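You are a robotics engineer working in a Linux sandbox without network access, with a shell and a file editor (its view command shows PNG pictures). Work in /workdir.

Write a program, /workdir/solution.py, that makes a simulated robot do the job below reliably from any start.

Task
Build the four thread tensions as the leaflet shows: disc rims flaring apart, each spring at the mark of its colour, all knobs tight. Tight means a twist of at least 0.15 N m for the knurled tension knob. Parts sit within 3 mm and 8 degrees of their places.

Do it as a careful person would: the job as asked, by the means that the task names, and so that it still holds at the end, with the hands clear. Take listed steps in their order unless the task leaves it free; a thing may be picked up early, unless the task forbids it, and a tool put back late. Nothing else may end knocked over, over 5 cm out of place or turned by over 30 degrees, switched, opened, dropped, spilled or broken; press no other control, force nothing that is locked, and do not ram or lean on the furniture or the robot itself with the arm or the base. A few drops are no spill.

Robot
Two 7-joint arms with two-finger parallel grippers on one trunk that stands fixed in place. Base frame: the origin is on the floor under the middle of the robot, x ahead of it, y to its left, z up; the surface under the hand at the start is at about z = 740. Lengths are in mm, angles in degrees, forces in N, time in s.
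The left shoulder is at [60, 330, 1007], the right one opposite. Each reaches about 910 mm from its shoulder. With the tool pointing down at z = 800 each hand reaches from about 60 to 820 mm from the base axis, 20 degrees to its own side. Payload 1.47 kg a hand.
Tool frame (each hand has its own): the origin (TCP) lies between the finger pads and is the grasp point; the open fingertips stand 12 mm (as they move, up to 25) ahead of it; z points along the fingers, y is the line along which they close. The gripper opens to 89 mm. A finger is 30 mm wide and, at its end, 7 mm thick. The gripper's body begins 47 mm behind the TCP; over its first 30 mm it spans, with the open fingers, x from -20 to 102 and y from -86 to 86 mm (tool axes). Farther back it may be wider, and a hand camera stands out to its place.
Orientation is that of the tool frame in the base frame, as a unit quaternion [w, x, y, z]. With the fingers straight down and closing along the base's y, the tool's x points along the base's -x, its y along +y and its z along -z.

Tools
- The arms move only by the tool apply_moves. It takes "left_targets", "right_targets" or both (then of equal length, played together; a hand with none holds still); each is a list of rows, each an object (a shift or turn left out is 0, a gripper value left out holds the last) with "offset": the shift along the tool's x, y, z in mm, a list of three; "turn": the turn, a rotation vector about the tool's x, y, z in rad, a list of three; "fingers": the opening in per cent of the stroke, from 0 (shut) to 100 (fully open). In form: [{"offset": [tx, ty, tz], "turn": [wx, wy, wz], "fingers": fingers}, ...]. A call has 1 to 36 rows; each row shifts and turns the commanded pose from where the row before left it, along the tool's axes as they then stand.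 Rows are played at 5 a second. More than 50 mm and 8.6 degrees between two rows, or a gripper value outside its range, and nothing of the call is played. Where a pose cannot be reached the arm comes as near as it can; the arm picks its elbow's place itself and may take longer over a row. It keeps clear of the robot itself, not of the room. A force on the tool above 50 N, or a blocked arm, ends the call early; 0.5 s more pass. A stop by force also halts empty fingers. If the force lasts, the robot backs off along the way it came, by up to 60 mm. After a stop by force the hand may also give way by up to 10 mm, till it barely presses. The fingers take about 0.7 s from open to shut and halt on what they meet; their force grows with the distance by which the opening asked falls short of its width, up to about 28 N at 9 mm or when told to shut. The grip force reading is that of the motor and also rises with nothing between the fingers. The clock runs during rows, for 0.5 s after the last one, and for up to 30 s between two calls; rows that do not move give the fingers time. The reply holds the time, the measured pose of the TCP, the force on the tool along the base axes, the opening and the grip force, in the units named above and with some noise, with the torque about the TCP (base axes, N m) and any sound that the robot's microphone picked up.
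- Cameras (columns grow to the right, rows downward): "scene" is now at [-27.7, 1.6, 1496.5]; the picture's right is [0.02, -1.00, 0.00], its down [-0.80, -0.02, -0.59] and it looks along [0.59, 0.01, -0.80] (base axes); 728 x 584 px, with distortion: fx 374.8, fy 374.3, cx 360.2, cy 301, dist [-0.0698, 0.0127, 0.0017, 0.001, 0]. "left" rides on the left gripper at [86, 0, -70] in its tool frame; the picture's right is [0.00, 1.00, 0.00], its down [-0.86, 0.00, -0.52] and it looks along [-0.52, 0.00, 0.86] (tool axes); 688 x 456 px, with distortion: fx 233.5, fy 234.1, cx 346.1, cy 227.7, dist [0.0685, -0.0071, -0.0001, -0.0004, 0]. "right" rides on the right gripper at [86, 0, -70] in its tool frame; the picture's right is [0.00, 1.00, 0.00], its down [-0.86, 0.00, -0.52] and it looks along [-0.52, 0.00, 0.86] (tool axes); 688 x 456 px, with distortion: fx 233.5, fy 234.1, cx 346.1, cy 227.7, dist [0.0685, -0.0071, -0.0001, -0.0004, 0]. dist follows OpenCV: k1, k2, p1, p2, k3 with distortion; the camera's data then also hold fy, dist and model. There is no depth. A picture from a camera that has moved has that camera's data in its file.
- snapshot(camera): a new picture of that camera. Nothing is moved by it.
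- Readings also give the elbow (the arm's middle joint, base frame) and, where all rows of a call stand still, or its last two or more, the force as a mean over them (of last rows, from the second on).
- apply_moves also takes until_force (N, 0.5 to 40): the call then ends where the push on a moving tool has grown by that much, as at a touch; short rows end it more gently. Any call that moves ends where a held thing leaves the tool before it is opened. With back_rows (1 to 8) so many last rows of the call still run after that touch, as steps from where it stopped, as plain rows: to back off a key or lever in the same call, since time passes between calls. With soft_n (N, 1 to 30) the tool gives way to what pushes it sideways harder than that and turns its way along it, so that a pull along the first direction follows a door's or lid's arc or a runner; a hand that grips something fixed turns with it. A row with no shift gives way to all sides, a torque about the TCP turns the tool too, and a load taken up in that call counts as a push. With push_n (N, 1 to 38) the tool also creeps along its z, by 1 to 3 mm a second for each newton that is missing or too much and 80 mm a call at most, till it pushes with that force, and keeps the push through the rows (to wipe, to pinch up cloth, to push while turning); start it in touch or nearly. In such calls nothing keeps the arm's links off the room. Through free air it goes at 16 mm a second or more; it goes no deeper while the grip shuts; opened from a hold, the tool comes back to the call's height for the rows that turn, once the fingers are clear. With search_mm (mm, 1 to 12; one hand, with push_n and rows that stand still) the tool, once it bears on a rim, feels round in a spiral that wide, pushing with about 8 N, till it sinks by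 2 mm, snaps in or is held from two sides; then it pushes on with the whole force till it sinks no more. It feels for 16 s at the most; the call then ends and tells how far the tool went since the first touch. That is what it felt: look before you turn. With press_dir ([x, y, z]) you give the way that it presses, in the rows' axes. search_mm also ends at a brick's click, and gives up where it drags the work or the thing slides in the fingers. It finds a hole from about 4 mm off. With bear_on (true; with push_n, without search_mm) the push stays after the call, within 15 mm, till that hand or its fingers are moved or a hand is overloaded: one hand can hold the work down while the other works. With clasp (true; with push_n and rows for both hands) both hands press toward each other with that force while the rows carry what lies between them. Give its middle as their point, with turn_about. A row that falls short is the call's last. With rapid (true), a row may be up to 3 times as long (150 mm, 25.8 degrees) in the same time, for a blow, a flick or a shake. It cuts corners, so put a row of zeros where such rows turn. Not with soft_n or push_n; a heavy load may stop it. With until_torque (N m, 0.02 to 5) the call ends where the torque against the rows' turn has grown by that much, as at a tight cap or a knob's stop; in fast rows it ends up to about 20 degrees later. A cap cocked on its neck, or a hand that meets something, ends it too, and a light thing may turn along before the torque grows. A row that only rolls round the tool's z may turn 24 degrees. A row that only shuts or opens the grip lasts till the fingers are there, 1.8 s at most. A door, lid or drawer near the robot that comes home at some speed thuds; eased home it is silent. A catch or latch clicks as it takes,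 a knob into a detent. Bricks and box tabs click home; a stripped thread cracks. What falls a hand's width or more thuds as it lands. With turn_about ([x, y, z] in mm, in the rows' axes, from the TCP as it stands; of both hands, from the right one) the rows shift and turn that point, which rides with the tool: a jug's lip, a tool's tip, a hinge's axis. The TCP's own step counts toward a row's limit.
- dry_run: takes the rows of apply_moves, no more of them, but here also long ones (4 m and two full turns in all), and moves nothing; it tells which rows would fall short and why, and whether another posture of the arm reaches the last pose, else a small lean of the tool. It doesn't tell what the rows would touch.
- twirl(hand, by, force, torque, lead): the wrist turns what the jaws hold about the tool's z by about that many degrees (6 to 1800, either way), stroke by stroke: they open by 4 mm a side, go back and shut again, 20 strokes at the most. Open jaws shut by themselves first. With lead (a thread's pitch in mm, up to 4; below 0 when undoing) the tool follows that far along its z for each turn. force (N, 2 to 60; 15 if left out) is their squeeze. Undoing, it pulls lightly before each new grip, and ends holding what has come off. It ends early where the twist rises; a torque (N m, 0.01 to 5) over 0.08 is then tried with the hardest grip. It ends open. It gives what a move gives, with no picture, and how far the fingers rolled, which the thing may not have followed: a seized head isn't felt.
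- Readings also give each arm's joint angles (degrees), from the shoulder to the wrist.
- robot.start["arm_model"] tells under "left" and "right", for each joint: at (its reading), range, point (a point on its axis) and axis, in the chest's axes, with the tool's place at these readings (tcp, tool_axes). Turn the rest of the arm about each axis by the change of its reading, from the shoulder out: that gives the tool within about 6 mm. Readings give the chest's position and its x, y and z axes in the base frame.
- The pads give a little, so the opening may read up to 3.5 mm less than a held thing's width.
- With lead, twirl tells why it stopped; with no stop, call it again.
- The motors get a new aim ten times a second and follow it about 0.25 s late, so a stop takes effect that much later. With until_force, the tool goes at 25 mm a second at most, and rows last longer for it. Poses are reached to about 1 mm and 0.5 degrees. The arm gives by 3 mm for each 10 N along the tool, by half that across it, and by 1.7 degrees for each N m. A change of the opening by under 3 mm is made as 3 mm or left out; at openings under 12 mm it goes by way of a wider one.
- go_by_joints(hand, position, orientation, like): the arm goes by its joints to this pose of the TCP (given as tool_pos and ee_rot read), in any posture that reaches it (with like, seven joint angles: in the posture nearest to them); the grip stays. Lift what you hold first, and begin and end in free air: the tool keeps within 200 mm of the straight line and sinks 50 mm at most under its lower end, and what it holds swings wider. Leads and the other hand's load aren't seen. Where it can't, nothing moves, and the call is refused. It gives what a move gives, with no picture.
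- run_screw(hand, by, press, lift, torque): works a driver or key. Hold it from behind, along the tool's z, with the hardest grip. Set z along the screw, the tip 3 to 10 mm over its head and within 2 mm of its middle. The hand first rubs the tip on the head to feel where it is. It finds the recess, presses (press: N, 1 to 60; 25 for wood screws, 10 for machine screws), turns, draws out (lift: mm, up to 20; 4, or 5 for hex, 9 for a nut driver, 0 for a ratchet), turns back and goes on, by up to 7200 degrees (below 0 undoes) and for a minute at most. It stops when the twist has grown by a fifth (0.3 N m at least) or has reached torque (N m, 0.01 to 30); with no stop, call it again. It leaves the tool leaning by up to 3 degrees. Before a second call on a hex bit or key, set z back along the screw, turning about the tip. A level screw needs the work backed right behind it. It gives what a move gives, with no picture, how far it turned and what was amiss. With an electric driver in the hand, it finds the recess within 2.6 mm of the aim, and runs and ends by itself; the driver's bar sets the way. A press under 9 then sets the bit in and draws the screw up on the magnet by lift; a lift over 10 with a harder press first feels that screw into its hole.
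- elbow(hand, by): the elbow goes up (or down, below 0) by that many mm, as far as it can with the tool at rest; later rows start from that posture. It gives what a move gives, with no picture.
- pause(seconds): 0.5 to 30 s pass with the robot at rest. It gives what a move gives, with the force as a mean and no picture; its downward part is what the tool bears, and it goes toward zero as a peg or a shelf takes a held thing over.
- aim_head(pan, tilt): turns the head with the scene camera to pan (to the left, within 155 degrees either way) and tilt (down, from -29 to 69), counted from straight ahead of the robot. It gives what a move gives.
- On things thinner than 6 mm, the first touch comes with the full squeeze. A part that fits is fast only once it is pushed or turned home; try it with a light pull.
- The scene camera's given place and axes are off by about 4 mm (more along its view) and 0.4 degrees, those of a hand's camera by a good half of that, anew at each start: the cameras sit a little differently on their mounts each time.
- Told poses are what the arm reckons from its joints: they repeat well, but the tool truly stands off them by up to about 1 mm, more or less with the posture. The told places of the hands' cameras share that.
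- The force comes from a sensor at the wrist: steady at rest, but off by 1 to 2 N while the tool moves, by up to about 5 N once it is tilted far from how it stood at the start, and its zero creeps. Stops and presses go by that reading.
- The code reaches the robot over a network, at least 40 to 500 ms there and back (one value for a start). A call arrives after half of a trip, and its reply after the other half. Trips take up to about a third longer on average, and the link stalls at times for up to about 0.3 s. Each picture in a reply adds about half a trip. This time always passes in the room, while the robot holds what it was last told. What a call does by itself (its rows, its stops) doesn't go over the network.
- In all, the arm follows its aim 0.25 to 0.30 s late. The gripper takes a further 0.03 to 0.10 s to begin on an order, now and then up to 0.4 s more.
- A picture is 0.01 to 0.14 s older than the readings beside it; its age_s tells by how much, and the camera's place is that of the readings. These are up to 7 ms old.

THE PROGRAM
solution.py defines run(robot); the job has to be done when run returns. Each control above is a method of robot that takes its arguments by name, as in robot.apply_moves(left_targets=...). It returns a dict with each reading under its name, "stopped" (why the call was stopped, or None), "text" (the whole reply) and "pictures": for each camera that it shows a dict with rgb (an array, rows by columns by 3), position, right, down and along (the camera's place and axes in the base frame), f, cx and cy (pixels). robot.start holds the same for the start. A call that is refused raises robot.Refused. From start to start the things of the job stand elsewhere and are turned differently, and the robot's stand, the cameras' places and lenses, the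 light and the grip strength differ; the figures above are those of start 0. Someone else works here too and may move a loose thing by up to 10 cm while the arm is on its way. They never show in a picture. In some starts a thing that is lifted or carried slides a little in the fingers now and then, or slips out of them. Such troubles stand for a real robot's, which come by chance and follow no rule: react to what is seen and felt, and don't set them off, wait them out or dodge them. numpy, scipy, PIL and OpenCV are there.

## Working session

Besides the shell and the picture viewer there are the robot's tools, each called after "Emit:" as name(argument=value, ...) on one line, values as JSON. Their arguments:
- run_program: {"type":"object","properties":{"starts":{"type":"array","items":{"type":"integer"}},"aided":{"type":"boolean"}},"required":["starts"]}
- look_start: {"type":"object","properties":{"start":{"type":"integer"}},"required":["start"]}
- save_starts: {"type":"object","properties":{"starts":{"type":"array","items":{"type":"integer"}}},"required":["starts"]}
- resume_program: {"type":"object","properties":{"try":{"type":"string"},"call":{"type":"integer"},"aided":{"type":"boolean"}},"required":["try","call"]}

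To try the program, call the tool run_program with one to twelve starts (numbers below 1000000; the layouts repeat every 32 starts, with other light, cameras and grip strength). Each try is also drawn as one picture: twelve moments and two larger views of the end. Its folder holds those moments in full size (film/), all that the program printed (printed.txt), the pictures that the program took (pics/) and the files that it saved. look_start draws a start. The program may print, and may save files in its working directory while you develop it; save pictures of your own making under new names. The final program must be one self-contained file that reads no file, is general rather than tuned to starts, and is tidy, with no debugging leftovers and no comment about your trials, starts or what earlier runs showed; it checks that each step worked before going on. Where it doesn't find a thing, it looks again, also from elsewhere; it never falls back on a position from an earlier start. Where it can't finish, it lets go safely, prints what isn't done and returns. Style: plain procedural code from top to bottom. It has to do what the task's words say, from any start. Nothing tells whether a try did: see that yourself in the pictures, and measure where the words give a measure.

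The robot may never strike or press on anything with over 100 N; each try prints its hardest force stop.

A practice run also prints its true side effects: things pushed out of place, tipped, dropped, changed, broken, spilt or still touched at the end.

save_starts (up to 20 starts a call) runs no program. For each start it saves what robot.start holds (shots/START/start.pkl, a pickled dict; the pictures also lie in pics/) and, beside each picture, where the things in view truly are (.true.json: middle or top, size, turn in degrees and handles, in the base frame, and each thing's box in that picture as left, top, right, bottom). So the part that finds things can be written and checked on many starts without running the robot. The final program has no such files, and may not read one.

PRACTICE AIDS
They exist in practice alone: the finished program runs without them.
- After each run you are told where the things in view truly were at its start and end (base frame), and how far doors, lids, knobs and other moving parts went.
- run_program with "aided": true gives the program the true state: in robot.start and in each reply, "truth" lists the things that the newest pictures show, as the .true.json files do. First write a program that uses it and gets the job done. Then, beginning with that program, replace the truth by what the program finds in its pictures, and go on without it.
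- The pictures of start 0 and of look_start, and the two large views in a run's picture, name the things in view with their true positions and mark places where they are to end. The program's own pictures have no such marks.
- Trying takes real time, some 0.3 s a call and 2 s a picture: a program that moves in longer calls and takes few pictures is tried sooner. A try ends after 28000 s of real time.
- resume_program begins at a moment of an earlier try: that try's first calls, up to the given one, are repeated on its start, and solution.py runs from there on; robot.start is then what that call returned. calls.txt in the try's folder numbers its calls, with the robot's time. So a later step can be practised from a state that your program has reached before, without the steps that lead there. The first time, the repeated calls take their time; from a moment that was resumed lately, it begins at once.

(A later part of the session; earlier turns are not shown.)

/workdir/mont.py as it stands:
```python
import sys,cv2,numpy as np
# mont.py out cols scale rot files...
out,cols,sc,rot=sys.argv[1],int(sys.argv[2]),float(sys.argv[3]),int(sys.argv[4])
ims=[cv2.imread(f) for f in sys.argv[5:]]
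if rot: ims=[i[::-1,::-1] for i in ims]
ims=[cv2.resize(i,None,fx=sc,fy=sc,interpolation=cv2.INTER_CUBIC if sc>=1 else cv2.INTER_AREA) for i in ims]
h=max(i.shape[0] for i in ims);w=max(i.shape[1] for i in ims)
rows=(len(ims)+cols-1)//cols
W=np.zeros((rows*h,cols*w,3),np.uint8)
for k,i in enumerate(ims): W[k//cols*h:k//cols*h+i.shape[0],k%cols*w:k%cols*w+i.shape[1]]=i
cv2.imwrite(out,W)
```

View /workdir/v/m.png

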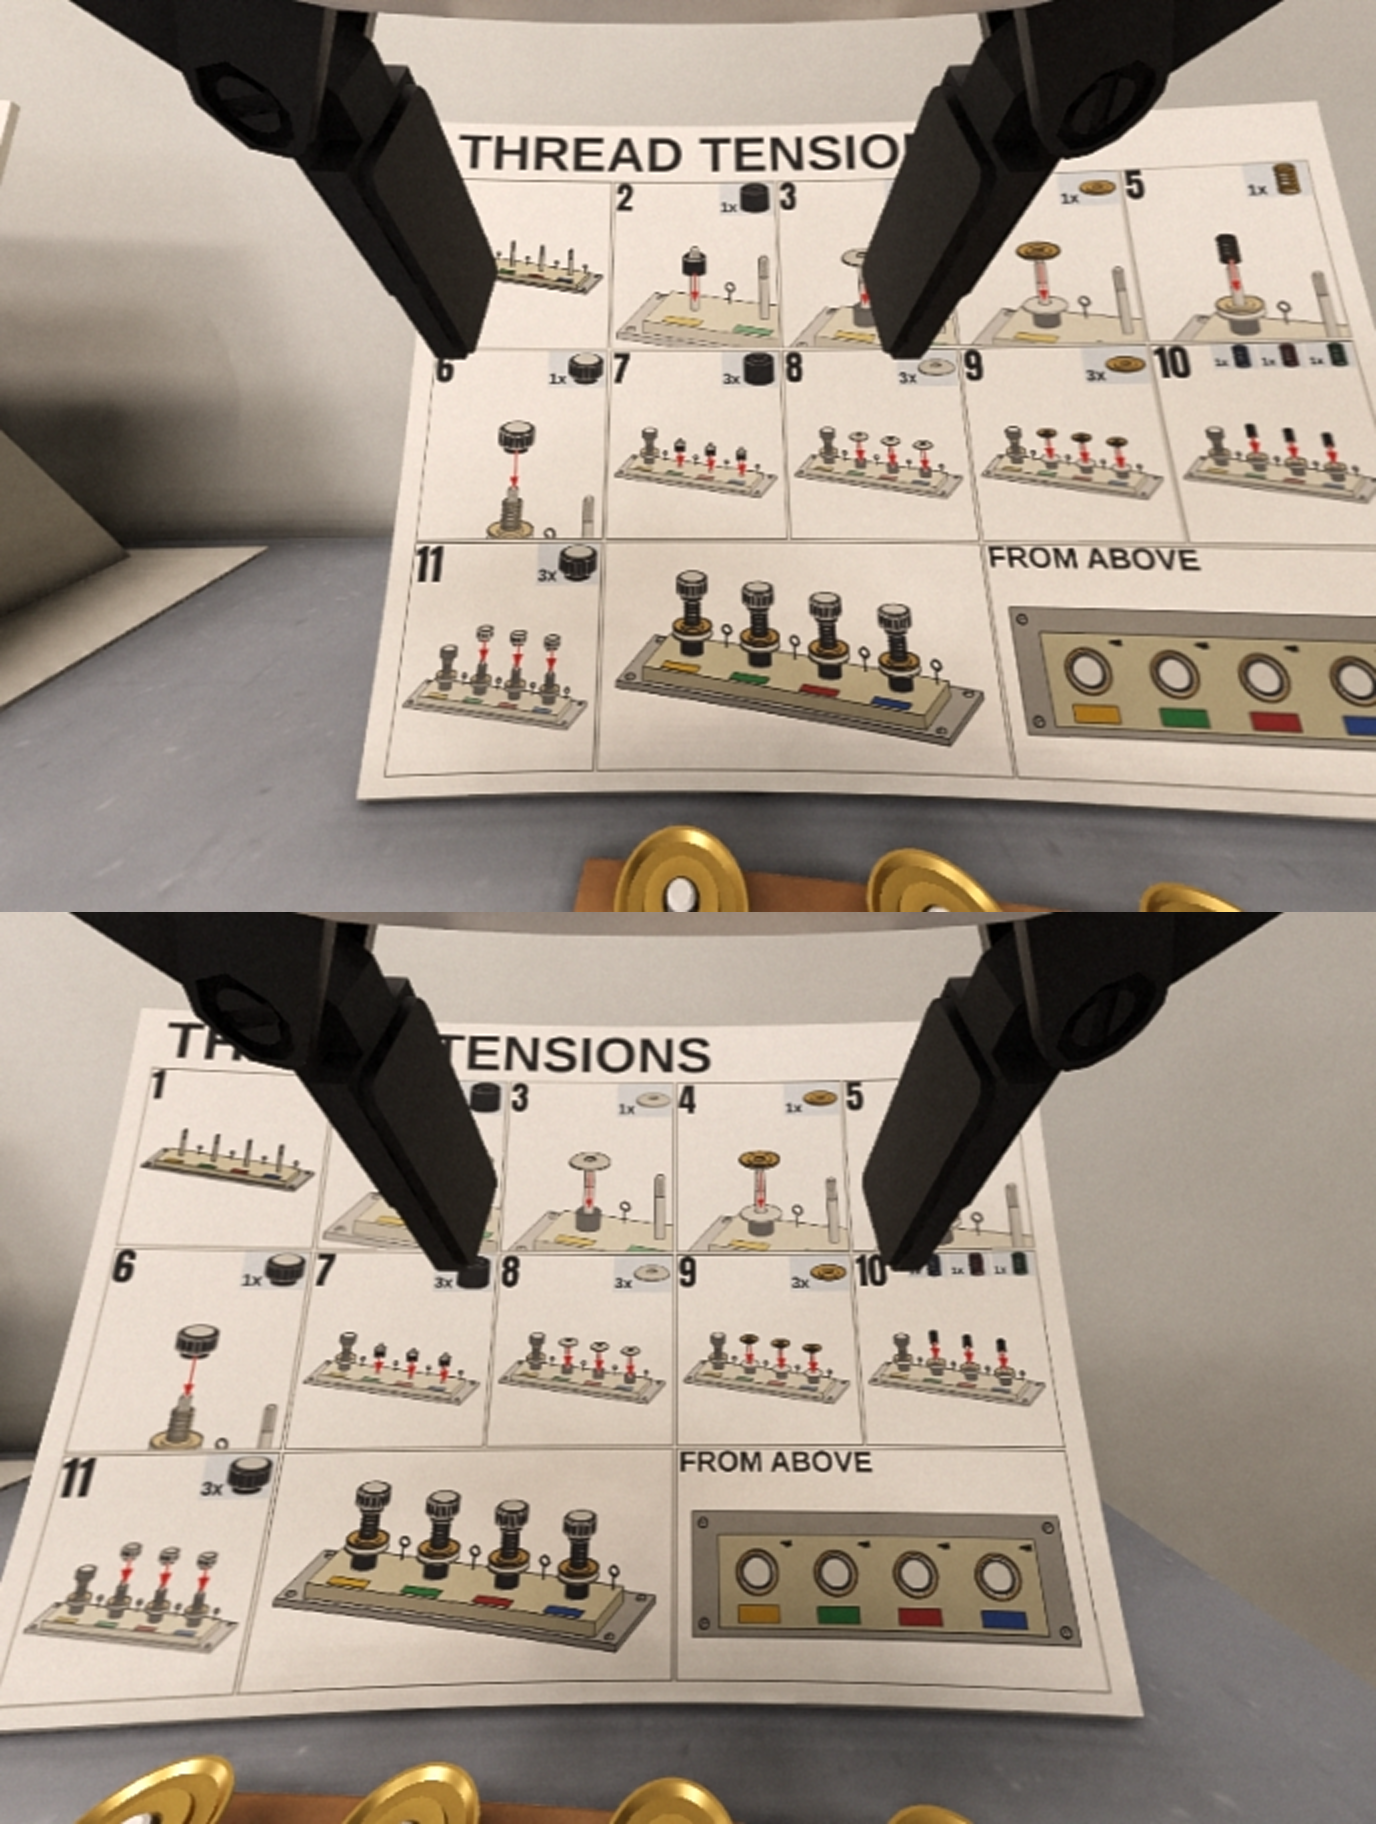

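View /workdir/v/m2.png

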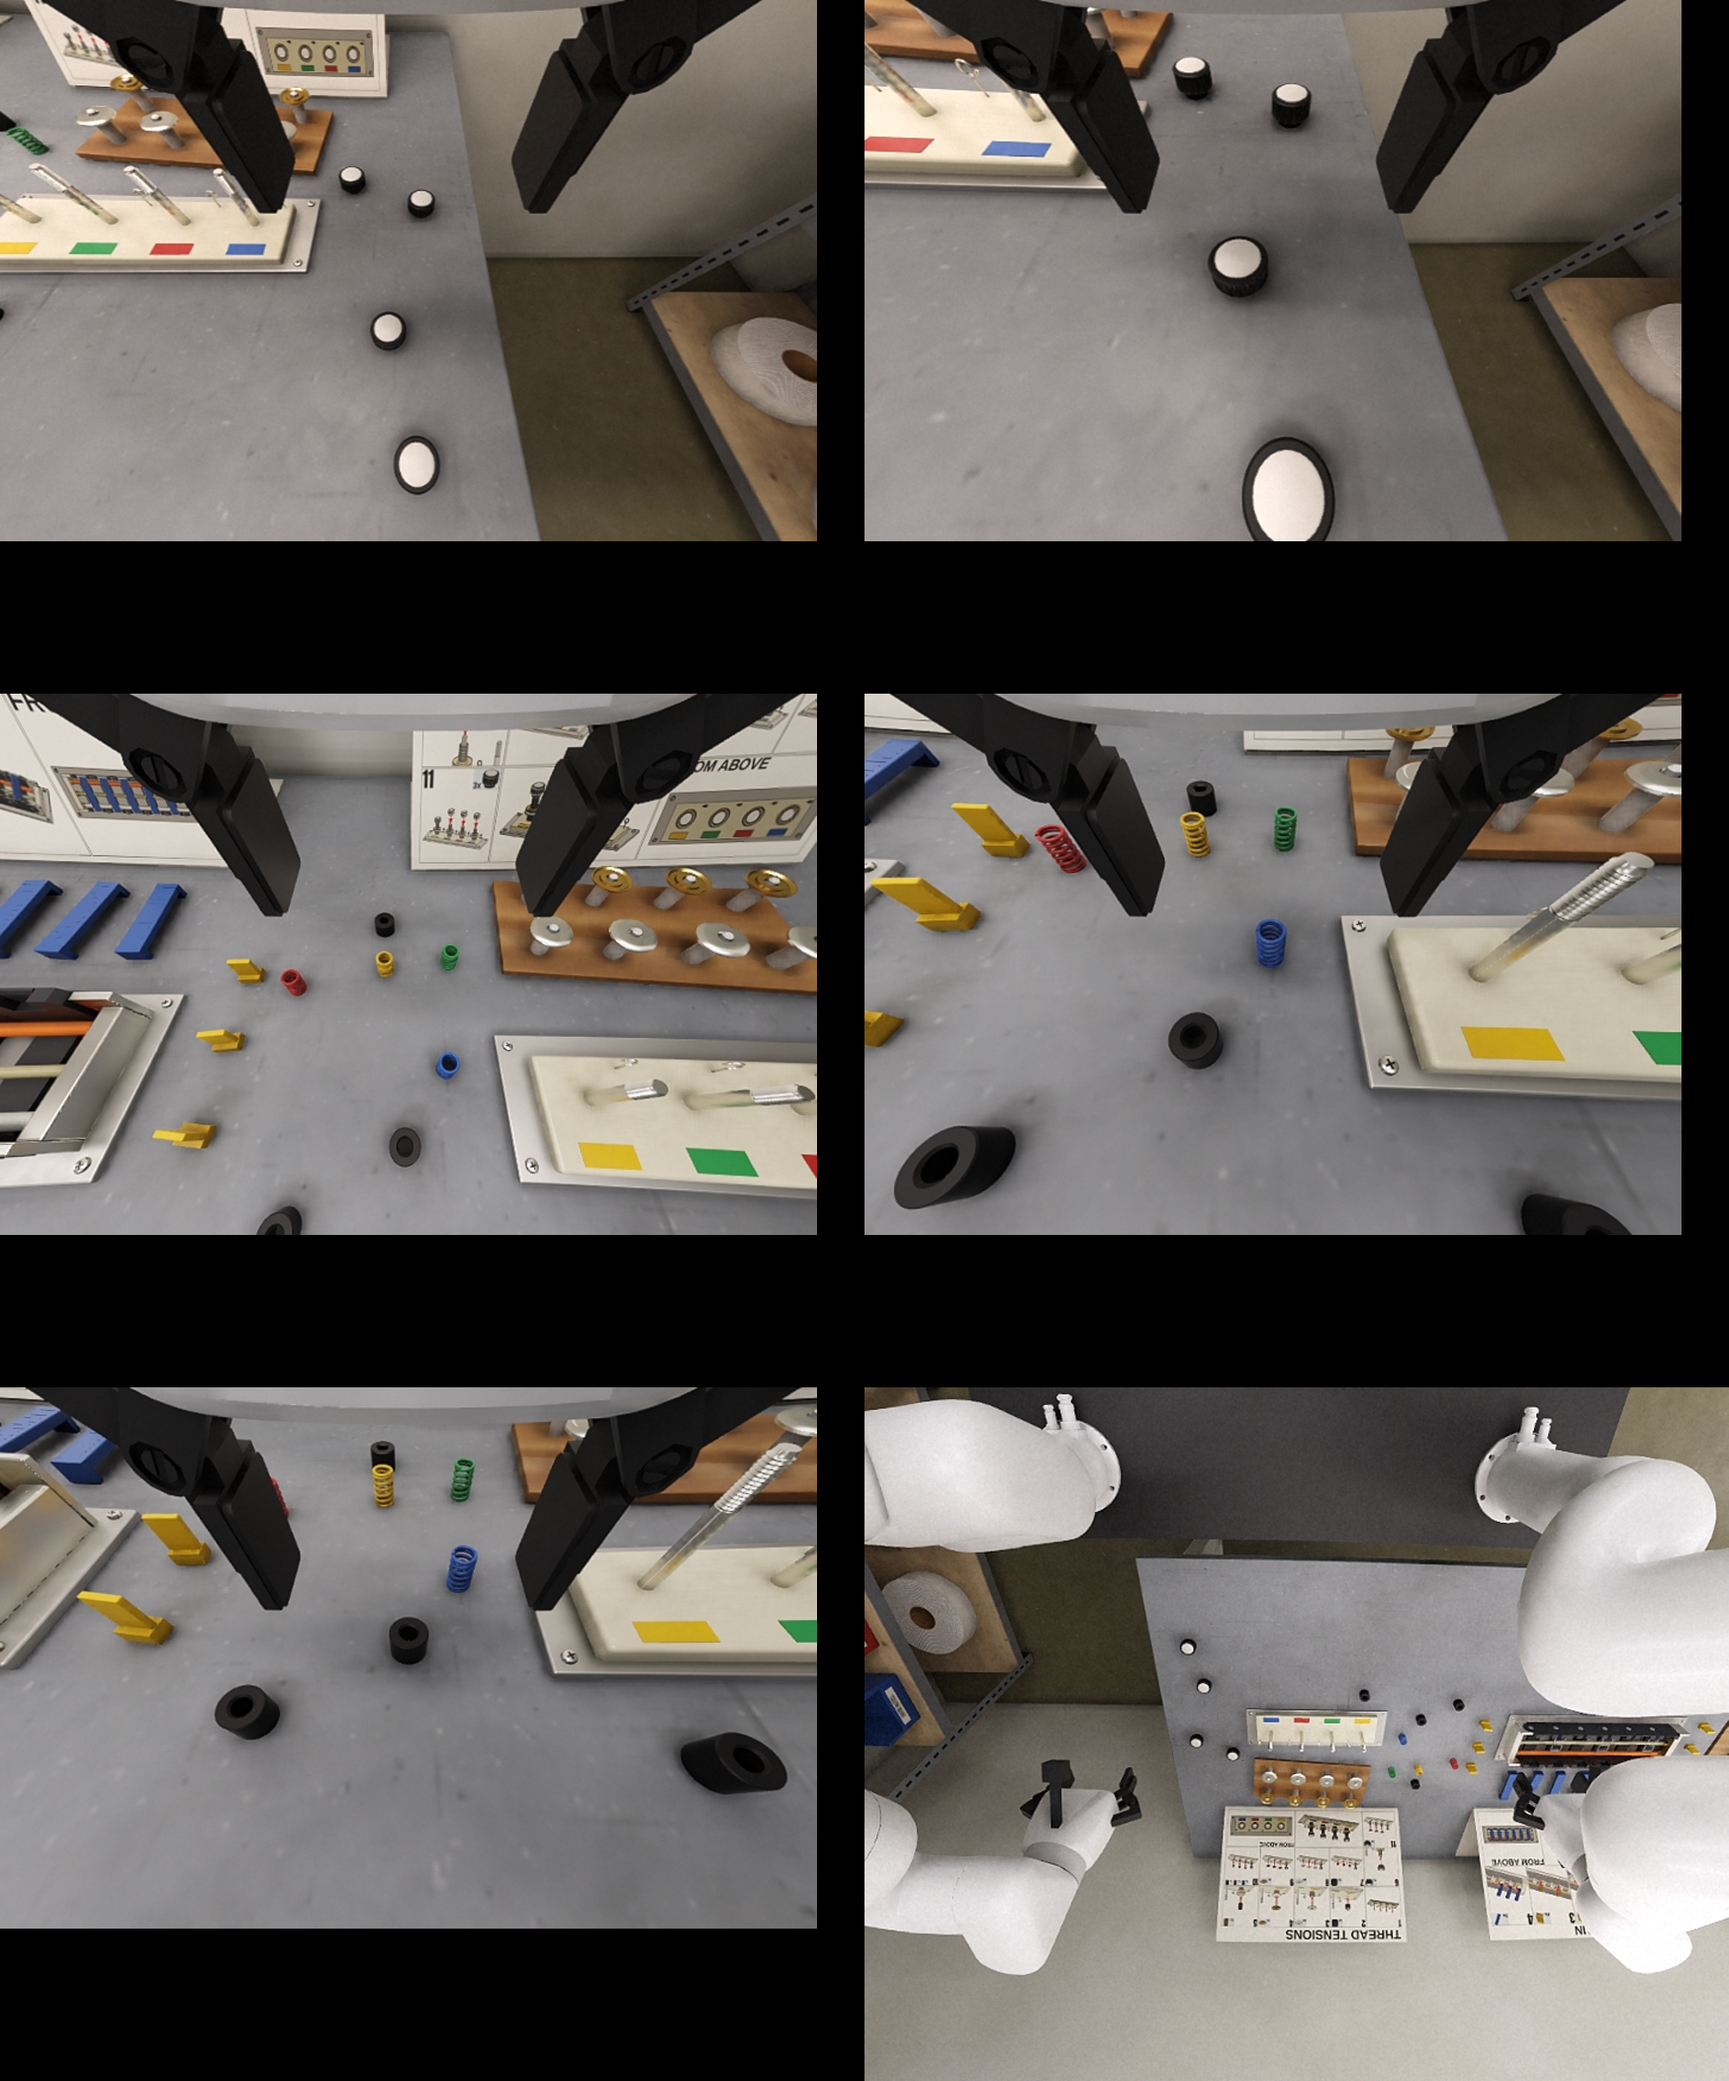

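```bash
cd /workdir; cat > geo.py <<'E'
import numpy as np,pickle,cv2
def load(f): return pickle.load(open(f,'rb'))['pic']
def KD(p): return np.array([[p['f'],0,p['cx']],[0,p['fy'],p['cy']],[0,0,1.]]),np.array(p['dist'],float)
def Rc(p):
    M=np.array([p['right'],p['down'],p['along']],float);u,s,v=np.linalg.svd(M);return u@v
def proj(p,X):
    X=np.asarray(X,float);c=(X-np.array(p['position']))@Rc(p).T
    x=c[...,0]/c[...,2];y=c[...,1]/c[...,2];k1,k2,p1,p2,k3=p['dist'];r=x*x+y*y
    g=1+k1*r+k2*r*r+k3*r**3
    return np.stack([p['cx']+p['f']*(x*g+2*p1*x*y+p2*(r+2*x*x)),p['cy']+p['fy']*(y*g+p1*(r+2*y*y)+2*p2*x*y)],-1)
def ray(p,uv):
    K,D=KD(p);n=cv2.undistortPointsIter(np.array(uv,float).reshape(-1,1,2),K,D,None,None,(3,50,1e-9)).reshape(-1,2)
    d=np.c_[n,np.ones(len(n))]@Rc(p);return d/np.linalg.norm(d,axis=1,keepdims=True)
def onz(p,uv,z):
    d=ray(p,uv);o=np.array(p['position']);return o+d*((z-o[2])/d[:,2])[:,None]
def tri(obs):
    A=np.zeros((3,3));b=np.zeros(3)
    for p,uv in obs:
        d=ray(p,uv)[0];M=np.eye(3)-np.outer(d,d);A+=M;b+=M@p['position']
    X=np.linalg.solve(A,b);return X,[np.round(proj(p,X)-uv,1) for p,uv in obs]
def ortho(p,z,x0,x1,y0,y1,res):
    xs=np.arange(x1,x0,-res);ys=np.arange(y1,y0,-res)
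    X,Y=np.meshgrid(xs,ys,indexing='ij');uv=proj(p,np.stack([X,Y,np.full_like(X,z)],-1)).astype(np.float32)
    return cv2.remap(p['rgb'],uv[...,0],uv[...,1],cv2.INTER_CUBIC)
def plane(p,o,u,v,nu,nv,res):
    a,b=np.meshgrid((np.arange(nu)-nu/2)*res,(np.arange(nv)-nv/2)*res)
    uv=proj(p,np.array(o)+a[...,None]*np.array(u)+b[...,None]*np.array(v)).astype(np.float32)
    return cv2.remap(p['rgb'],uv[...,0],uv[...,1],cv2.INTER_CUBIC)
def grid(im,res,step=10):
    im=im.copy();h,w=im.shape[:2]
    for k in range(-50,51):
        x=int(round(w/2+k*step/res));y=int(round(h/2+k*step/res))
        c=(255,0,0) if k==0 else (0,255,255)
        if 0<=x<w: im[::4,x]=c
        if 0<=y<h: im[y,::4]=c
    return im
def save(f,im): cv2.imwrite(f,np.ascontiguousarray(im[...,::-1]))
E
python3 - <<'E'
from geo import *
R='runs/004_start0/'
a7,a8,a9,b1,b2,b3=[load(R+n+'.pkl') for n in 'a7 a8 a9 b1 b2 b3'.split()]
def u(x,y,ox=0,oy=0): return np.array([687-((x-ox+.5)/1.2-.5),455-((y-oy+.5)/1.2-.5)])
for t7,t8 in [((181,790),(987,712)),((331,789),(1146,716)),((470,789),(1298,717)),((618,788),(1455,713)),((250,848),(1068,799)),((353,848),(1175,799)),((454,848),(1278,799)),((555,848),(1385,799)),((234,898),(1048,846)),((571,898),(1401,846)),((141,936),(951,884))]:
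    X,e=tri([(a7,u(*t7,0,547)),(a8,u(*t8,826,547))]);print(X.round(1),e)
print(tri([(a7,u(181,790,0,547)),(b2,u(1660,869,874,701)),(b3,u(797,1464,0,1402))]))
E
```

```text
[539.9 137.7 823.5] [array([ 0.4, -0. ]), array([-0.4, -0. ])]
[541.8  76.4 822.4] [array([ 0.9, -0.1]), array([-0.9,  0.1])]
[542.   14.1 822.3] [array([-0.6,  0. ]), array([ 0.7, -0.1])]
[540.3 -46.7 824.4] [array([ 0.1, -0. ]), array([-0.1,  0. ])]
[542.9 140.3 760.4] [array([-0.2,  0. ]), array([ 0.3, -0. ])]
[540.1  75.5 765.6] [array([-0.3,  0. ]), array([ 0.3, -0. ])]
[538.5  14.7 768.6] [array([ 0.5, -0. ]), array([-0.5,  0. ])]
[538.9 -45.4 768.4] [array([-0.1, -0. ]), array([0.1, 0. ])]
[511.8 140.1 760.9] [array([ 0.7, -0.2]), array([-0.8,  0.2])]
[509.6 -45.8 768.2] [array([-0., -0.]), array([0., 0.])]
[495.5 189.9 748.7] [array([ 0.9, -0.4]), array([-1. ,  0.3])]
(array([537.3146527 , 136.94685125, 820.31113407]), [array([-3.5, -8. ]), array([-0.1,  7. ]), array([-1.9,  7. ])])
```

```bash
cd /workdir; cat > lib1.py <<'E'
import numpy as np, pickle, cv2
from scipy.spatial.transform import Rotation as Rot
S={}
def pose(hand):
    r=S['r']; q=r[hand+'_ee_rot']
    return np.array(r[hand+'_tool_pos'],float), Rot.from_quat([q[1],q[2],q[3],q[0]]).as_matrix()
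def out(yaw=0,tilt=0):
    return Rot.from_euler('z',yaw,degrees=True).as_matrix()@Rot.from_euler('y',-tilt,degrees=True).as_matrix()@np.diag([1.,-1,-1])
def quat(R):
    q=Rot.from_matrix(R).as_quat();return [q[3],q[0],q[1],q[2]]
def rows_to(p,R,p1,R1,step=40,ang=8):
    rv=Rot.from_matrix(R.T@R1).as_rotvec()
    n=int(max(1,np.ceil(np.linalg.norm(p1-p)/step),np.ceil(np.degrees(np.linalg.norm(rv))/ang)))
    rows=[]
    for i in range(n):
        Ri=R@Rot.from_rotvec(rv*i/n).as_matrix()
        rows.append({'offset':(Ri.T@(p1-p)/n).tolist(),'turn':(rv/n).tolist()})
    return rows
def play(hand,rows,**kw):
    for i in range(0,len(rows),36):
        S['r']=S['robot'].apply_moves(**{hand+'_targets':rows[i:i+36]},**kw)
        if S['r']['stopped']: print('STOP',S['r']['stopped']);break
    return S['r']
def rep(tag,hand,p1,R1):
    q,Q=pose(hand);r=S['r']
    print(tag,hand,np.round(p1,1),'err',(q-p1).round(2),np.degrees(Rot.from_matrix(Q@R1.T).as_rotvec()).round(2),'t',r['t'],'F',r[hand+'_ft_force'],'gap',r[hand+'_finger_gap'],r[hand+'_joint angles'])
def move(hand,p1,R1=None,step=40,fingers=None,still=0,**kw):
    p,R=S.get(hand) or pose(hand)
    if R1 is None:R1=R
    p1=np.array(p1,float)
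    rows=rows_to(p,R,p1,R1,step)+[{'offset':[0,0,0]} for i in range(still)]
    if fingers is not None: rows[0]['fingers']=fingers
    r=play(hand,rows,**kw)
    S[hand]=None if r['stopped'] else (p1,R1)
    rep('move',hand,p1,R1)
    return r
def snap(cam,name):
    r=S['robot'].snapshot(camera=cam)
    p=r['pictures'][cam]
    pickle.dump({'pic':p,'r':{k:v for k,v in r.items() if k!='pictures'},'last':{k:v for k,v in S['r'].items() if k!='pictures'}},open(name+'.pkl','wb'))
    cv2.imwrite(name+'.png',p['rgb'][:,:,::-1])
    return r
E
cat lib1.py > solution.py; cat >> solution.py <<'E'
def run(robot):
    S['robot']=robot; S['r']=robot.start
    for hand,s in (('right',-1),('left',1)):
        P=np.array([420,s*400,1000.]);R=out(0)
        S['r']=robot.go_by_joints(hand=hand,position=P.tolist(),orientation=quat(R),like=[0,0,0,90,0,90,0])
        print(S['r']['text']);rep('gbj',hand,P,R);S[hand]=(P,R)
    snap('scene','s0')
    h='right'
    move(h,[420,0,900],out(40));move(h,[420,0,900]);move(h,[420,0,900],still=4)
    move(h,[420.5,0,900]);move(h,[421,0,900]);move(h,[422,0,900]);move(h,[420,0,900])
    for f in (100,50,38,25,15,0):
        move(h,[420,0,790],fingers=f,still=4); snap(h,f'f{f}')
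        r=move(h,[420,0,735],step=3,until_force=3);print(r['text'] if f==100 else '')
        S['r']=robot.pause(seconds=0.5);rep('pause',h,np.array([420,0,740.]),out(40))
        S[h]=None
        move(h,pose(h)[0]+[0,0,20],out(40))
    move(h,[420,0,900],fingers=100)
    C=np.array([540,45,0])
    k=0
    for yaw,tilt,z,d in [(0,0,900,0),(0,0,860,20),(0,20,860,0),(40,20,880,0),(90,0,880,0),(130,0,880,0),(180,0,880,10),(90,0,940,0),(0,0,940,0),(-45,0,880,0),(-90,0,880,0)]:
        move(h,C+[0,0,z]+out(yaw)[:,0]*d,out(yaw,tilt),still=2);snap(h,f'r{k}');k+=1
    move(h,[420,-400,1000],out(0))
    h='left';k=0
    for yaw,tilt,z,d in [(0,0,900,0),(0,0,860,20),(0,20,860,0),(-40,20,880,0),(-90,0,880,0),(-130,0,880,0),(-180,0,880,10),(-90,0,940,0),(0,0,940,0),(45,0,880,0),(90,0,880,0)]:
        move(h,C+[0,0,z]+out(yaw)[:,0]*d,out(yaw,tilt),still=2);snap(h,f'l{k}');k+=1
    move(h,[420,400,1000],out(0))
    print(robot.dry_run(left_targets=[{'offset':[500,0,200]}]))
E
```

```text
(no output)
```

Emit:
run_program(starts=[0])

```text
start 0: the program ran to its end; ended at 148 s after 88 calls; force stops 0; side effects: none; picture: runs/005_start0/film.png
truly, at the start (base frame, mm): spacer bush middle [697.0, 283.0, 748.0], turned 50.0 degrees; steel tension disc middle [667.0, 137.0, 778.0], turned -94.0 degrees; brass tension disc middle [730.0, 132.0, 778.0], turned -94.0 degrees; tension spring middle [648.0, 280.0, 752.0], turned -108.0 degrees; spacer bush middle [512.0, 262.0, 748.0], turned -172.0 degrees; steel tension disc middle [662.0, 73.0, 778.0], turned -94.0 degrees; brass tension disc middle [726.0, 69.0, 778.0], turned -94.0 degrees; tension spring middle [656.0, 221.0, 752.0], turned 151.0 degrees; spacer bush middle [473.0, 332.0,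 748.0], turned -17.0 degrees; steel tension disc middle [657.0, 9.0, 778.0], turned -94.0 degrees; brass tension disc middle [721.0, 5.0, 778.0], turned -94.0 degrees; tension spring middle [629.0, 358.0, 752.0], turned 121.0 degrees; spacer bush middle [454.0, 138.0, 748.0], turned -104.0 degrees; steel tension disc middle [653.0, -54.0, 778.0], turned -94.0 degrees; brass tension disc middle [716.0, -59.0, 778.0], turned -94.0 degrees; tension spring middle [560.0, 230.0, 752.0], turned 90.0 degrees
truly, at the end (base frame, mm): spacer bush middle [697.0, 283.0, 748.0], turned 50.0 degrees; steel tension disc middle [667.0, 137.0, 778.0], turned -94.0 degrees; brass tension disc middle [730.0, 132.0, 778.0], turned -94.0 degrees; tension spring middle [648.0, 280.0, 752.0], turned -108.0 degrees; spacer bush middle [512.0, 262.0, 748.0], turned -172.0 degrees; steel tension disc middle [662.0, 73.0, 778.0], turned -94.0 degrees; brass tension disc middle [726.0, 69.0, 778.0], turned -94.0 degrees; tension spring middle [656.0, 221.0, 752.0], turned 151.0 degrees; spacer bush middle [473.0, 332.0, 748.0], turned -17.0 degrees; steel tension disc middle [657.0, 9.0, 778.0], turned -94.0 degrees; brass tension disc middle [721.0, 5.0, 778.0], turned -94.0 degrees; tension spring middle [629.0, 358.0, 752.0], turned 121.0 degrees; spacer bush middle [454.0, 138.0, 748.0], turned -104.0 degrees; steel tension disc middle [653.0, -54.0, 778.0], turned -94.0 degrees; brass tension disc middle [716.0, -59.0, 778.0], turned -94.0 degrees; tension spring middle [560.0, 230.0, 752.0], turned 90.0 degrees
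1.1 F [-0.3, 0.2, 0.1] gap 88.8 [28.7, 31.9, 11.5, 88.4, -6.4, 60.5, 86.9]
move right [540.  45. 880.] err [ 0.9 -1.   0.1] [ 0.32  0.16 -0.  ] t 104.1 F [-0.3, 0.2, 0.0] gap 88.8 [35.2, 31.4, 3.3, 88.5, -1.6, 60.2, 128.8]
move right [ 420. -400. 1000.] err [-0.6 -1.3 -0.8] [ 0.23  0.34 -0.23] t 108.7 F [-0.4, 0.4, -0.1] gap 88.8 [9.6, -22.0, -18.2, 132.2, -7.1, 69.3, -4.7]
move left [540.  45. 900.] err [ 0.1 -0.4 -0.5] [-0.11  0.    0.  ] t 112.0 F [0.0, 0.0, 0.1] gap 88.8 [15.2, 21.3, 17.6, 101.7, -7.3, 58.1, 35.6]
move left [560.  45. 860.] err [ 0.1  0.  -0.6] [-0.11  0.    0.  ] t 114.3 F [-0.1, -0.2, -0.1] gap 88.8 [15.6, 27.3, 16.4, 99.7, -9.0, 54.3, 35.5]
move left [540.  45. 860.] err [0.1 0.2 0. ] [ 0.34 -0.04  0.06] t 116.7 F [-0.2, 0.1, 0.4] gap 88.8 [23.4, 15.8, 9.5, 121.4, -28.4, 29.0, 55.6]
move left [540.  45. 880.] err [-0.3  0.1 -0.2] [ 0.05 -0.01 -0.03] t 119.5 F [-0.2, 0.0, 0.3] gap 88.8 [3.6, 13.3, 26.6, 124.8, -5.0, 23.7, -7.2]
move left [540.  45. 880.] err [-0.1  0.4 -0.6] [0.08 0.24 0.16] t 122.7 F [0.0, 0.0, 0.1] gap 88.8 [3.2, 25.1, 31.6, 102.8, -15.4, 56.7, -49.0]
move left [540.  45. 880.] err [ 0.4  0.1 -0.4] [0.11 0.3  0.05] t 125.7 F [0.0, -0.1, 0.1] gap 88.8 [-2.1, 27.0, 38.0, 102.2, -19.2, 57.8, -86.6]
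move left [530.  45. 880.] err [-0.1 -0.1 -0.2] [0.11 0.34 0.11] t 128.9 F [0.1, -0.1, -0.1] gap 88.8 [-11.1, 29.0, 49.2, 104.2, -25.3, 58.7, -131.7]
move left [540.  45. 940.] err [ 0.  -0.3 -0.3] [-0.24 -0.08 -0.16] t 133.1 F [-0.2, -0.1, -0.1] gap 88.8 [0.7, 21.3, 35.0, 98.2, -13.2, 64.5, -50.6]
move left [540.  45. 940.] err [-0.1  0.3  0. ] [0.   0.11 0.  ] t 137.3 F [0.0, -0.1, 0.1] gap 88.8 [12.1, 19.3, 21.4, 98.1, -7.6, 64.2, 35.8]
move left [540.  45. 880.] err [ 0.2  0.5 -0.1] [-0.19  0.17  0.13] t 140.4 F [-0.2, -0.2, 0.0] gap 88.8 [18.2, 22.3, 14.1, 103.2, -6.2, 55.3, 79.8]
move left [540.  45. 880.] err [ 0.2  0.4 -0.5] [ 0.    0.32 -0.16] t 143.4 F [-0.2, -0.2, 0.0] gap 88.8 [24.5, 22.0, 7.0, 103.1, -3.0, 55.3, 122.5]
move left [ 420.  400. 1000.] err [-0.4  0.4  0.6] [-0.34 -0.23 -0.34] t 147.2 F [-0.2, -0.2, 0.0] gap 88.8 [5.3, -22.0, -14.5, 132.4, -5.4, 68.9, -6.5]
{'stopped': None, 'text': 'left hand would fall short: row 1 (row 1: the arm is stretched; short by 158.0 mm and 0.0 degrees; no clear posture reaches the last pose from here)', 'left hand would fall short': 'row 1 (row 1: the arm is stretched; short by 158.0 mm and 0.0 degrees; no clear posture reaches the last pose from here)', 'pictures': {}}
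```

```bash
cd /workdir; R=runs/005_start0; grep -v -E "^(left|right)_(ee|ft|wrist|finger|gripper|elbow|tool)|^chest|^head" $R/printed.txt | cut -c1-220| head -64; python3 mont.py v/m.png 3 0.9 0 $R/r{0,1,2,3,4,6}.png $R/f{100,38,15}.png
```

```text
t: 3.6
left_joint angles: [-82.4, -28.9, 58.7, 109.7, 24.3, 86.5, 151.2]
right_joint angles: [-6.9, -21.2, -3.7, 132.5, -1.4, 68.6, -9.7]
gbj right [ 420. -400. 1000.] err [ 0.2 -0.2  0. ] [ 0.   -0.11 -0.11] t 3.6 F [0.1, 0.0, 0.0] gap 88.8 [-6.9, -21.2, -3.7, 132.5, -1.4, 68.6, -9.7]
t: 7.8
left_joint angles: [-6.2, -21.1, -4.2, 132.4, -1.7, 68.7, -9.6]
right_joint angles: [-6.8, -21.2, -3.7, 132.5, -1.4, 68.6, -9.8]
gbj left [ 420.  400. 1000.] err [-0.3  0.  -0.1] [ 0.    0.11 -0.11] t 7.8 F [-0.1, 0.0, 0.1] gap 88.8 [-6.2, -21.1, -4.2, 132.4, -1.7, 68.7, -9.6]
move right [420.   0. 900.] err [-0.4 -0.4 -0.4] [-0.04  0.11 -0.23] t 12.3 F [0.0, 0.0, 0.1] gap 88.8 [18.6, 8.6, 24.8, 119.0, -4.5, 53.4, 6.1]
move right [420.   0. 900.] err [-0.4 -0.4 -0.4] [-0.04  0.11 -0.23] t 14.3 F [-0.2, 0.2, 0.3] gap 88.8 [18.6, 8.6, 24.8, 119.0, -4.5, 53.4, 6.1]
move right [420.   0. 900.] err [-0.4 -0.4 -0.4] [-0.04  0.11 -0.23] t 16.2 F [-0.1, 0.2, 0.3] gap 88.8 [18.6, 8.6, 24.8, 119.0, -4.5, 53.4, 6.1]
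move right [420.5   0.  900. ] err [ 0.1 -0.4 -0.4] [-0.19  0.18 -0.23] t 17.3 F [-0.3, 0.1, 0.1] gap 88.8 [18.6, 8.8, 24.7, 118.8, -4.6, 53.5, 6.0]
move right [421.   0. 900.] err [-0.4 -0.3 -0.4] [-0.04  0.11 -0.23] t 18.4 F [-0.4, 0.2, 0.1] gap 88.8 [18.6, 8.7, 24.7, 118.8, -4.6, 53.5, 6.0]
move right [422.   0. 900.] err [-0.4 -0.  -0.5] [-0.19  0.18 -0.23] t 19.4 F [-0.1, 0.1, 0.1] gap 88.8 [18.6, 8.9, 24.7, 118.6, -4.6, 53.5, 6.0]
move right [420.   0. 900.] err [-0.5 -0.1 -0.3] [-0.04  0.11 -0.23] t 20.5 F [0.0, 0.1, -0.1] gap 88.8 [18.6, 8.6, 24.8, 119.0, -4.5, 53.4, 6.1]
move right [420.   0. 790.] err [-0.2  0.1 -0.3] [-0.04  0.11 -0.23] t 22.8 F [-0.1, 0.1, 0.0] gap 88.8 [21.1, 20.9, 21.6, 123.8, -12.5, 37.4, 11.7]
STOP stopped in row 15 (right hand): the force on the tool changed by as much as was asked; the commanded pose now lies on the row's line, as far along as the tool got
move right [420.   0. 735.] err [-0.1  0.1 17.4] [-0.15  0.07 -0.23] t 27.2 F [-0.1, 0.2, 0.5] gap 88.8 [22.8, 26.0, 19.3, 123.9, -15.8, 32.5, 14.0]
t: 27.2
left_joint angles: [-6.3, -21.1, -4.1, 132.4, -1.6, 68.7, -9.5]
right_joint angles: [22.8, 26.0, 19.3, 123.9, -15.8, 32.5, 14.0]
right joints allow a turn about the tool's z of: [210.0, -220.0]
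stopped in row 15 (right hand): the force on the tool changed by as much as was asked; the commanded pose now lies on the row's line, as far along as the tool got
pause right [420.   0. 740.] err [-0.1  0.1 12.4] [-0.15  0.07 -0.23] t 28.6 F [-0.2, 0.1, 0.6] gap 88.8 [22.8, 26.0, 19.4, 123.9, -15.8, 32.5, 13.9]
move right [4.199e+02 1.000e-01 7.724e+02] err [-1.1 -0.1 -0.8] [-0.15  0.07  0.35] t 29.6 F [0.1, 0.0, -0.1] gap 88.8 [21.9, 23.2, 20.7, 124.2, -14.2, 34.9, 12.4]
move right [420.   0. 790.] err [-0.6  0.1 -0.1] [ 0.23 -0.28  0.24] t 31.5 F [-0.1, 0.0, 0.1] gap 44.8 [21.0, 20.5, 21.7, 124.5, -12.6, 36.6, 11.3]
STOP stopped in row 11 (right hand): the force on the tool changed by as much as was asked; the commanded pose now lies on the row's line, as far along as the tool got
move right [420.   0. 735.] err [ 0.  -0.4 28.5] [ 0.19 -0.18  0.24] t 35.2 F [-0.1, 0.0, 0.4] gap 44.8 [22.2, 24.1, 20.1, 124.5, -14.9, 33.2, 12.9]

pause right [420.   0. 740.] err [-0.1 -0.4 23.5] [ 0.23 -0.28  0.35] t 36.5 F [-0.2, -0.2, 0.5] gap 44.8 [22.2, 24.1, 20.1, 124.6, -14.9, 33.1, 12.9]
move right [ 4.199e+02 -4.000e-01  7.835e+02] err [-0.7  0.2  0. ] [-0.16  0.43 -0.23] t 37.6 F [-0.3, 0.1, 0.0] gap 44.8 [21.2, 21.7, 21.4, 123.8, -12.7, 36.9, 11.7]
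move right [420.   0. 790.] err [ 0.  -0.1  0.1] [-0.16  0.43 -0.23] t 39.5 F [-0.2, 0.0, -0.1] gap 34.0 [21.0, 21.0, 21.7, 123.5, -12.1, 37.9, 11.3]
STOP stopped in row 11 (right hand): the force on the tool changed by as much as was asked; the commanded pose now lies on the row's line, as far along as the tool got
move right [420.   0. 735.] err [-0.3  0.  29.8] [-0.16  0.43 -0.23] t 43.0 F [-0.2, 0.2, 0.8] gap 34.0 [22.1, 24.4, 20.2, 123.7, -14.3, 34.5, 12.8]

pause right [420.   0. 740.] err [-0.3  0.1 24.8] [-0.16  0.43 -0.23] t 44.3 F [0.1, 0.1, 0.7] gap 34.0 [22.1, 24.4, 20.3, 123.7, -14.3, 34.5, 12.8]
move right [4.197e+02 1.000e-01 7.848e+02] err [-0.5  0.5 -0.2] [-0.11 -0.04  0.24] t 45.4 F [0.0, 0.1, 0.2] gap 34.0 [21.5, 21.5, 21.3, 124.0, -13.1, 36.6, 11.8]
move right [420.   0. 790.] err [ 0.1  0.6 -0.5] [-0.11 -0.04  0.24] t 47.3 F [-0.2, 0.1, -0.2] gap 22.0 [21.3, 20.9, 21.5, 123.8, -12.7, 37.4, 11.4]
STOP stopped in row 11 (right hand): the force on the tool changed by as much as was asked; the commanded pose now lies on the row's line, as far along as the tool got
move right [420.   0. 735.] err [ 0.9  0.1 30.2] [-0.11 -0.04  0.24] t 50.8 F [-0.2, 0.2, 0.0] gap 22.0 [22.3, 24.2, 20.1, 123.9, -14.7, 34.1, 12.7]

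pause right [420.   0. 740.] err [ 0.9  0.1 25.2] [-0.11 -0.04  0.24] t 52.2 F [-0.1, 0.4, 0.1] gap 22.0 [22.3, 24.2, 20.0, 123.9, -14.8, 34.1, 12.8]
move right [4.209e+02 1.000e-01 7.852e+02] err [-0.9 -0.1 -0.3] [ 0.32  0.12 -0.27] t 53.3 F [-0.1, 0.0, -0.2] gap 22.0 [21.2, 21.4, 21.3, 124.2, -12.5, 36.3, 11.6]
move right [420.   0. 790.] err [-0.9 -0.1  0.1] [ 0.36  0.01 -0.12] t 55.1 F [0.0, -0.2, -0.1] gap 12.8 [21.1, 20.6, 21.6, 124.3, -12.0, 36.9, 11.3]
STOP stopped in row 10 (right hand): the force on the tool changed by as much as was asked; the commanded pose now lies on the row's line, as far along as the tool got
move right [420.   0. 735.] err [-0.3 -0.2 30.4] [ 0.25 -0.03 -0.12] t 58.6 F [-0.2, 0.2, 0.7] gap 12.8 [22.1, 24.0, 20.2, 124.4, -14.2, 33.6, 12.8]

pause right [420.   0. 740.] err [-0.4 -0.2 25.4] [ 0.25 -0.03 -0.12] t 59.9 F [0.0, 0.1, 0.4] gap 12.8 [22.1, 23.9, 20.2, 124.4, -14.2, 33.6, 12.8]
move right [ 4.196e+02 -2.000e-01  7.854e+02] err [-0.8  0.  -0.5] [-0.24 -0.33  0.24] t 61.0 F [0.2, -0.2, -0.1] gap 12.8 [21.8, 21.2, 21.0, 124.3, -13.3, 36.5, 12.0]
move right [420.   0. 790.] err [-0.7  0.5 -0.1] [-0.24 -0.33  0.24] t 62.9 F [-0.1, 0.1, -0.2] gap 0.0 [21.7, 20.7, 21.2, 124.1, -13.0, 37.1, 11.8]
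STOP stopped in row 11 (right hand): the force on the tool changed by as much as was asked; the commanded pose now lies on the row's line, as far along as the tool got
move right [420.   0. 735.] err [-0.4  0.9 29.5] [-0.24 -0.33  0.24] t 66.4 F [-0.2, 0.0, 0.7] gap 0.0 [22.8, 24.2, 19.8, 124.1, -15.2, 33.8, 13.4]

pause right [420.   0. 740.] err [-0.4  0.9 24.5] [-0.24 -0.33  0.24] t 67.7 F [-0.1, 0.2, 0.4] gap 0.0 [22.8, 24.2, 19.8, 124.1, -15.2, 33.8, 13.4]
move right [419.6   0.9 784.5] err [-0.6 -1.4 -0.6] [ 0.18  0.19 -0.12] t 68.8 F [0.1, -0.2, 0.3] gap 0.0 [21.3, 21.4, 21.3, 124.3, -12.5, 36.2, 11.6]
move right [420.   0. 900.] err [ 0.6 -0.4  0.4] [ 0.36  0.01 -0.27] t 70.4 F [-0.1, 0.0, 0.1] gap 88.8 [18.4, 8.4, 24.7, 119.3, -4.1, 52.9, 5.6]
move right [540.  45. 900.] err [ 0.8 -1.6 -0.4] [ 0.23  0.34 -0.11] t 72.7 F [-0.4, 0.0, -0.2] gap 88.8 [25.4, 31.2, 15.9, 86.8, -8.7, 63.4, 43.2]
move right [560.  45. 860.] err [ 0.5 -1.8 -0.9] [ 0.23  0.34 -0.11] t 74.9 F [-0.2, 0.0, 0.2] gap 88.8 [25.4, 36.8, 14.8, 84.5, -9.8, 60.0, 42.4]
move right [540.  45. 860.] err [ 0.2 -1.  -0.1] [ 0.04  0.08 -0.23] t 77.3 F [-0.1, 0.5, 0.7] gap 88.8 [34.5, 24.6, 6.9, 107.8, -27.6, 35.5, 61.5]
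move right [540.  45. 880.] err [ 0.8 -1.   0. ] [ 0.23 -0.   -0.19] t 80.2 F [-0.7, 0.3, 0.3] gap 88.8 [15.2, 22.0, 23.6, 112.7, -15.3, 27.7, 8.3]
move right [540.  45. 880.] err [ 0.9 -1.7 -0.4] [ 0.16  0.32 -0.16] t 83.4 F [-0.2, 0.1, 0.0] gap 88.8 [13.1, 35.5, 32.0, 87.9, -19.9, 62.5, -40.1]
move right [540.  45. 880.] err [ 1.1 -1.  -0.1] [ 0.3   0.37 -0.05] t 86.4 F [-0.3, 0.1, 0.0] gap 88.8 [8.5, 37.7, 38.8, 87.3, -24.8, 64.0, -77.5]
move right [530.  45. 880.] err [ 0.6 -1.3 -0.4] [ 0.    0.34 -0.46] t 89.6 F [0.0, 0.2, 0.1] gap 88.8 [1.6, 40.3, 49.1, 89.2, -32.2, 65.8, -122.1]
move right [540.  45. 940.] err [ 0.7 -1.4  0.2] [ 0.32  0.16 -0.32] t 93.8 F [-0.2, 0.3, 0.0] gap 88.8 [12.8, 32.4, 33.7, 82.4, -18.0, 70.6, -41.3]
```

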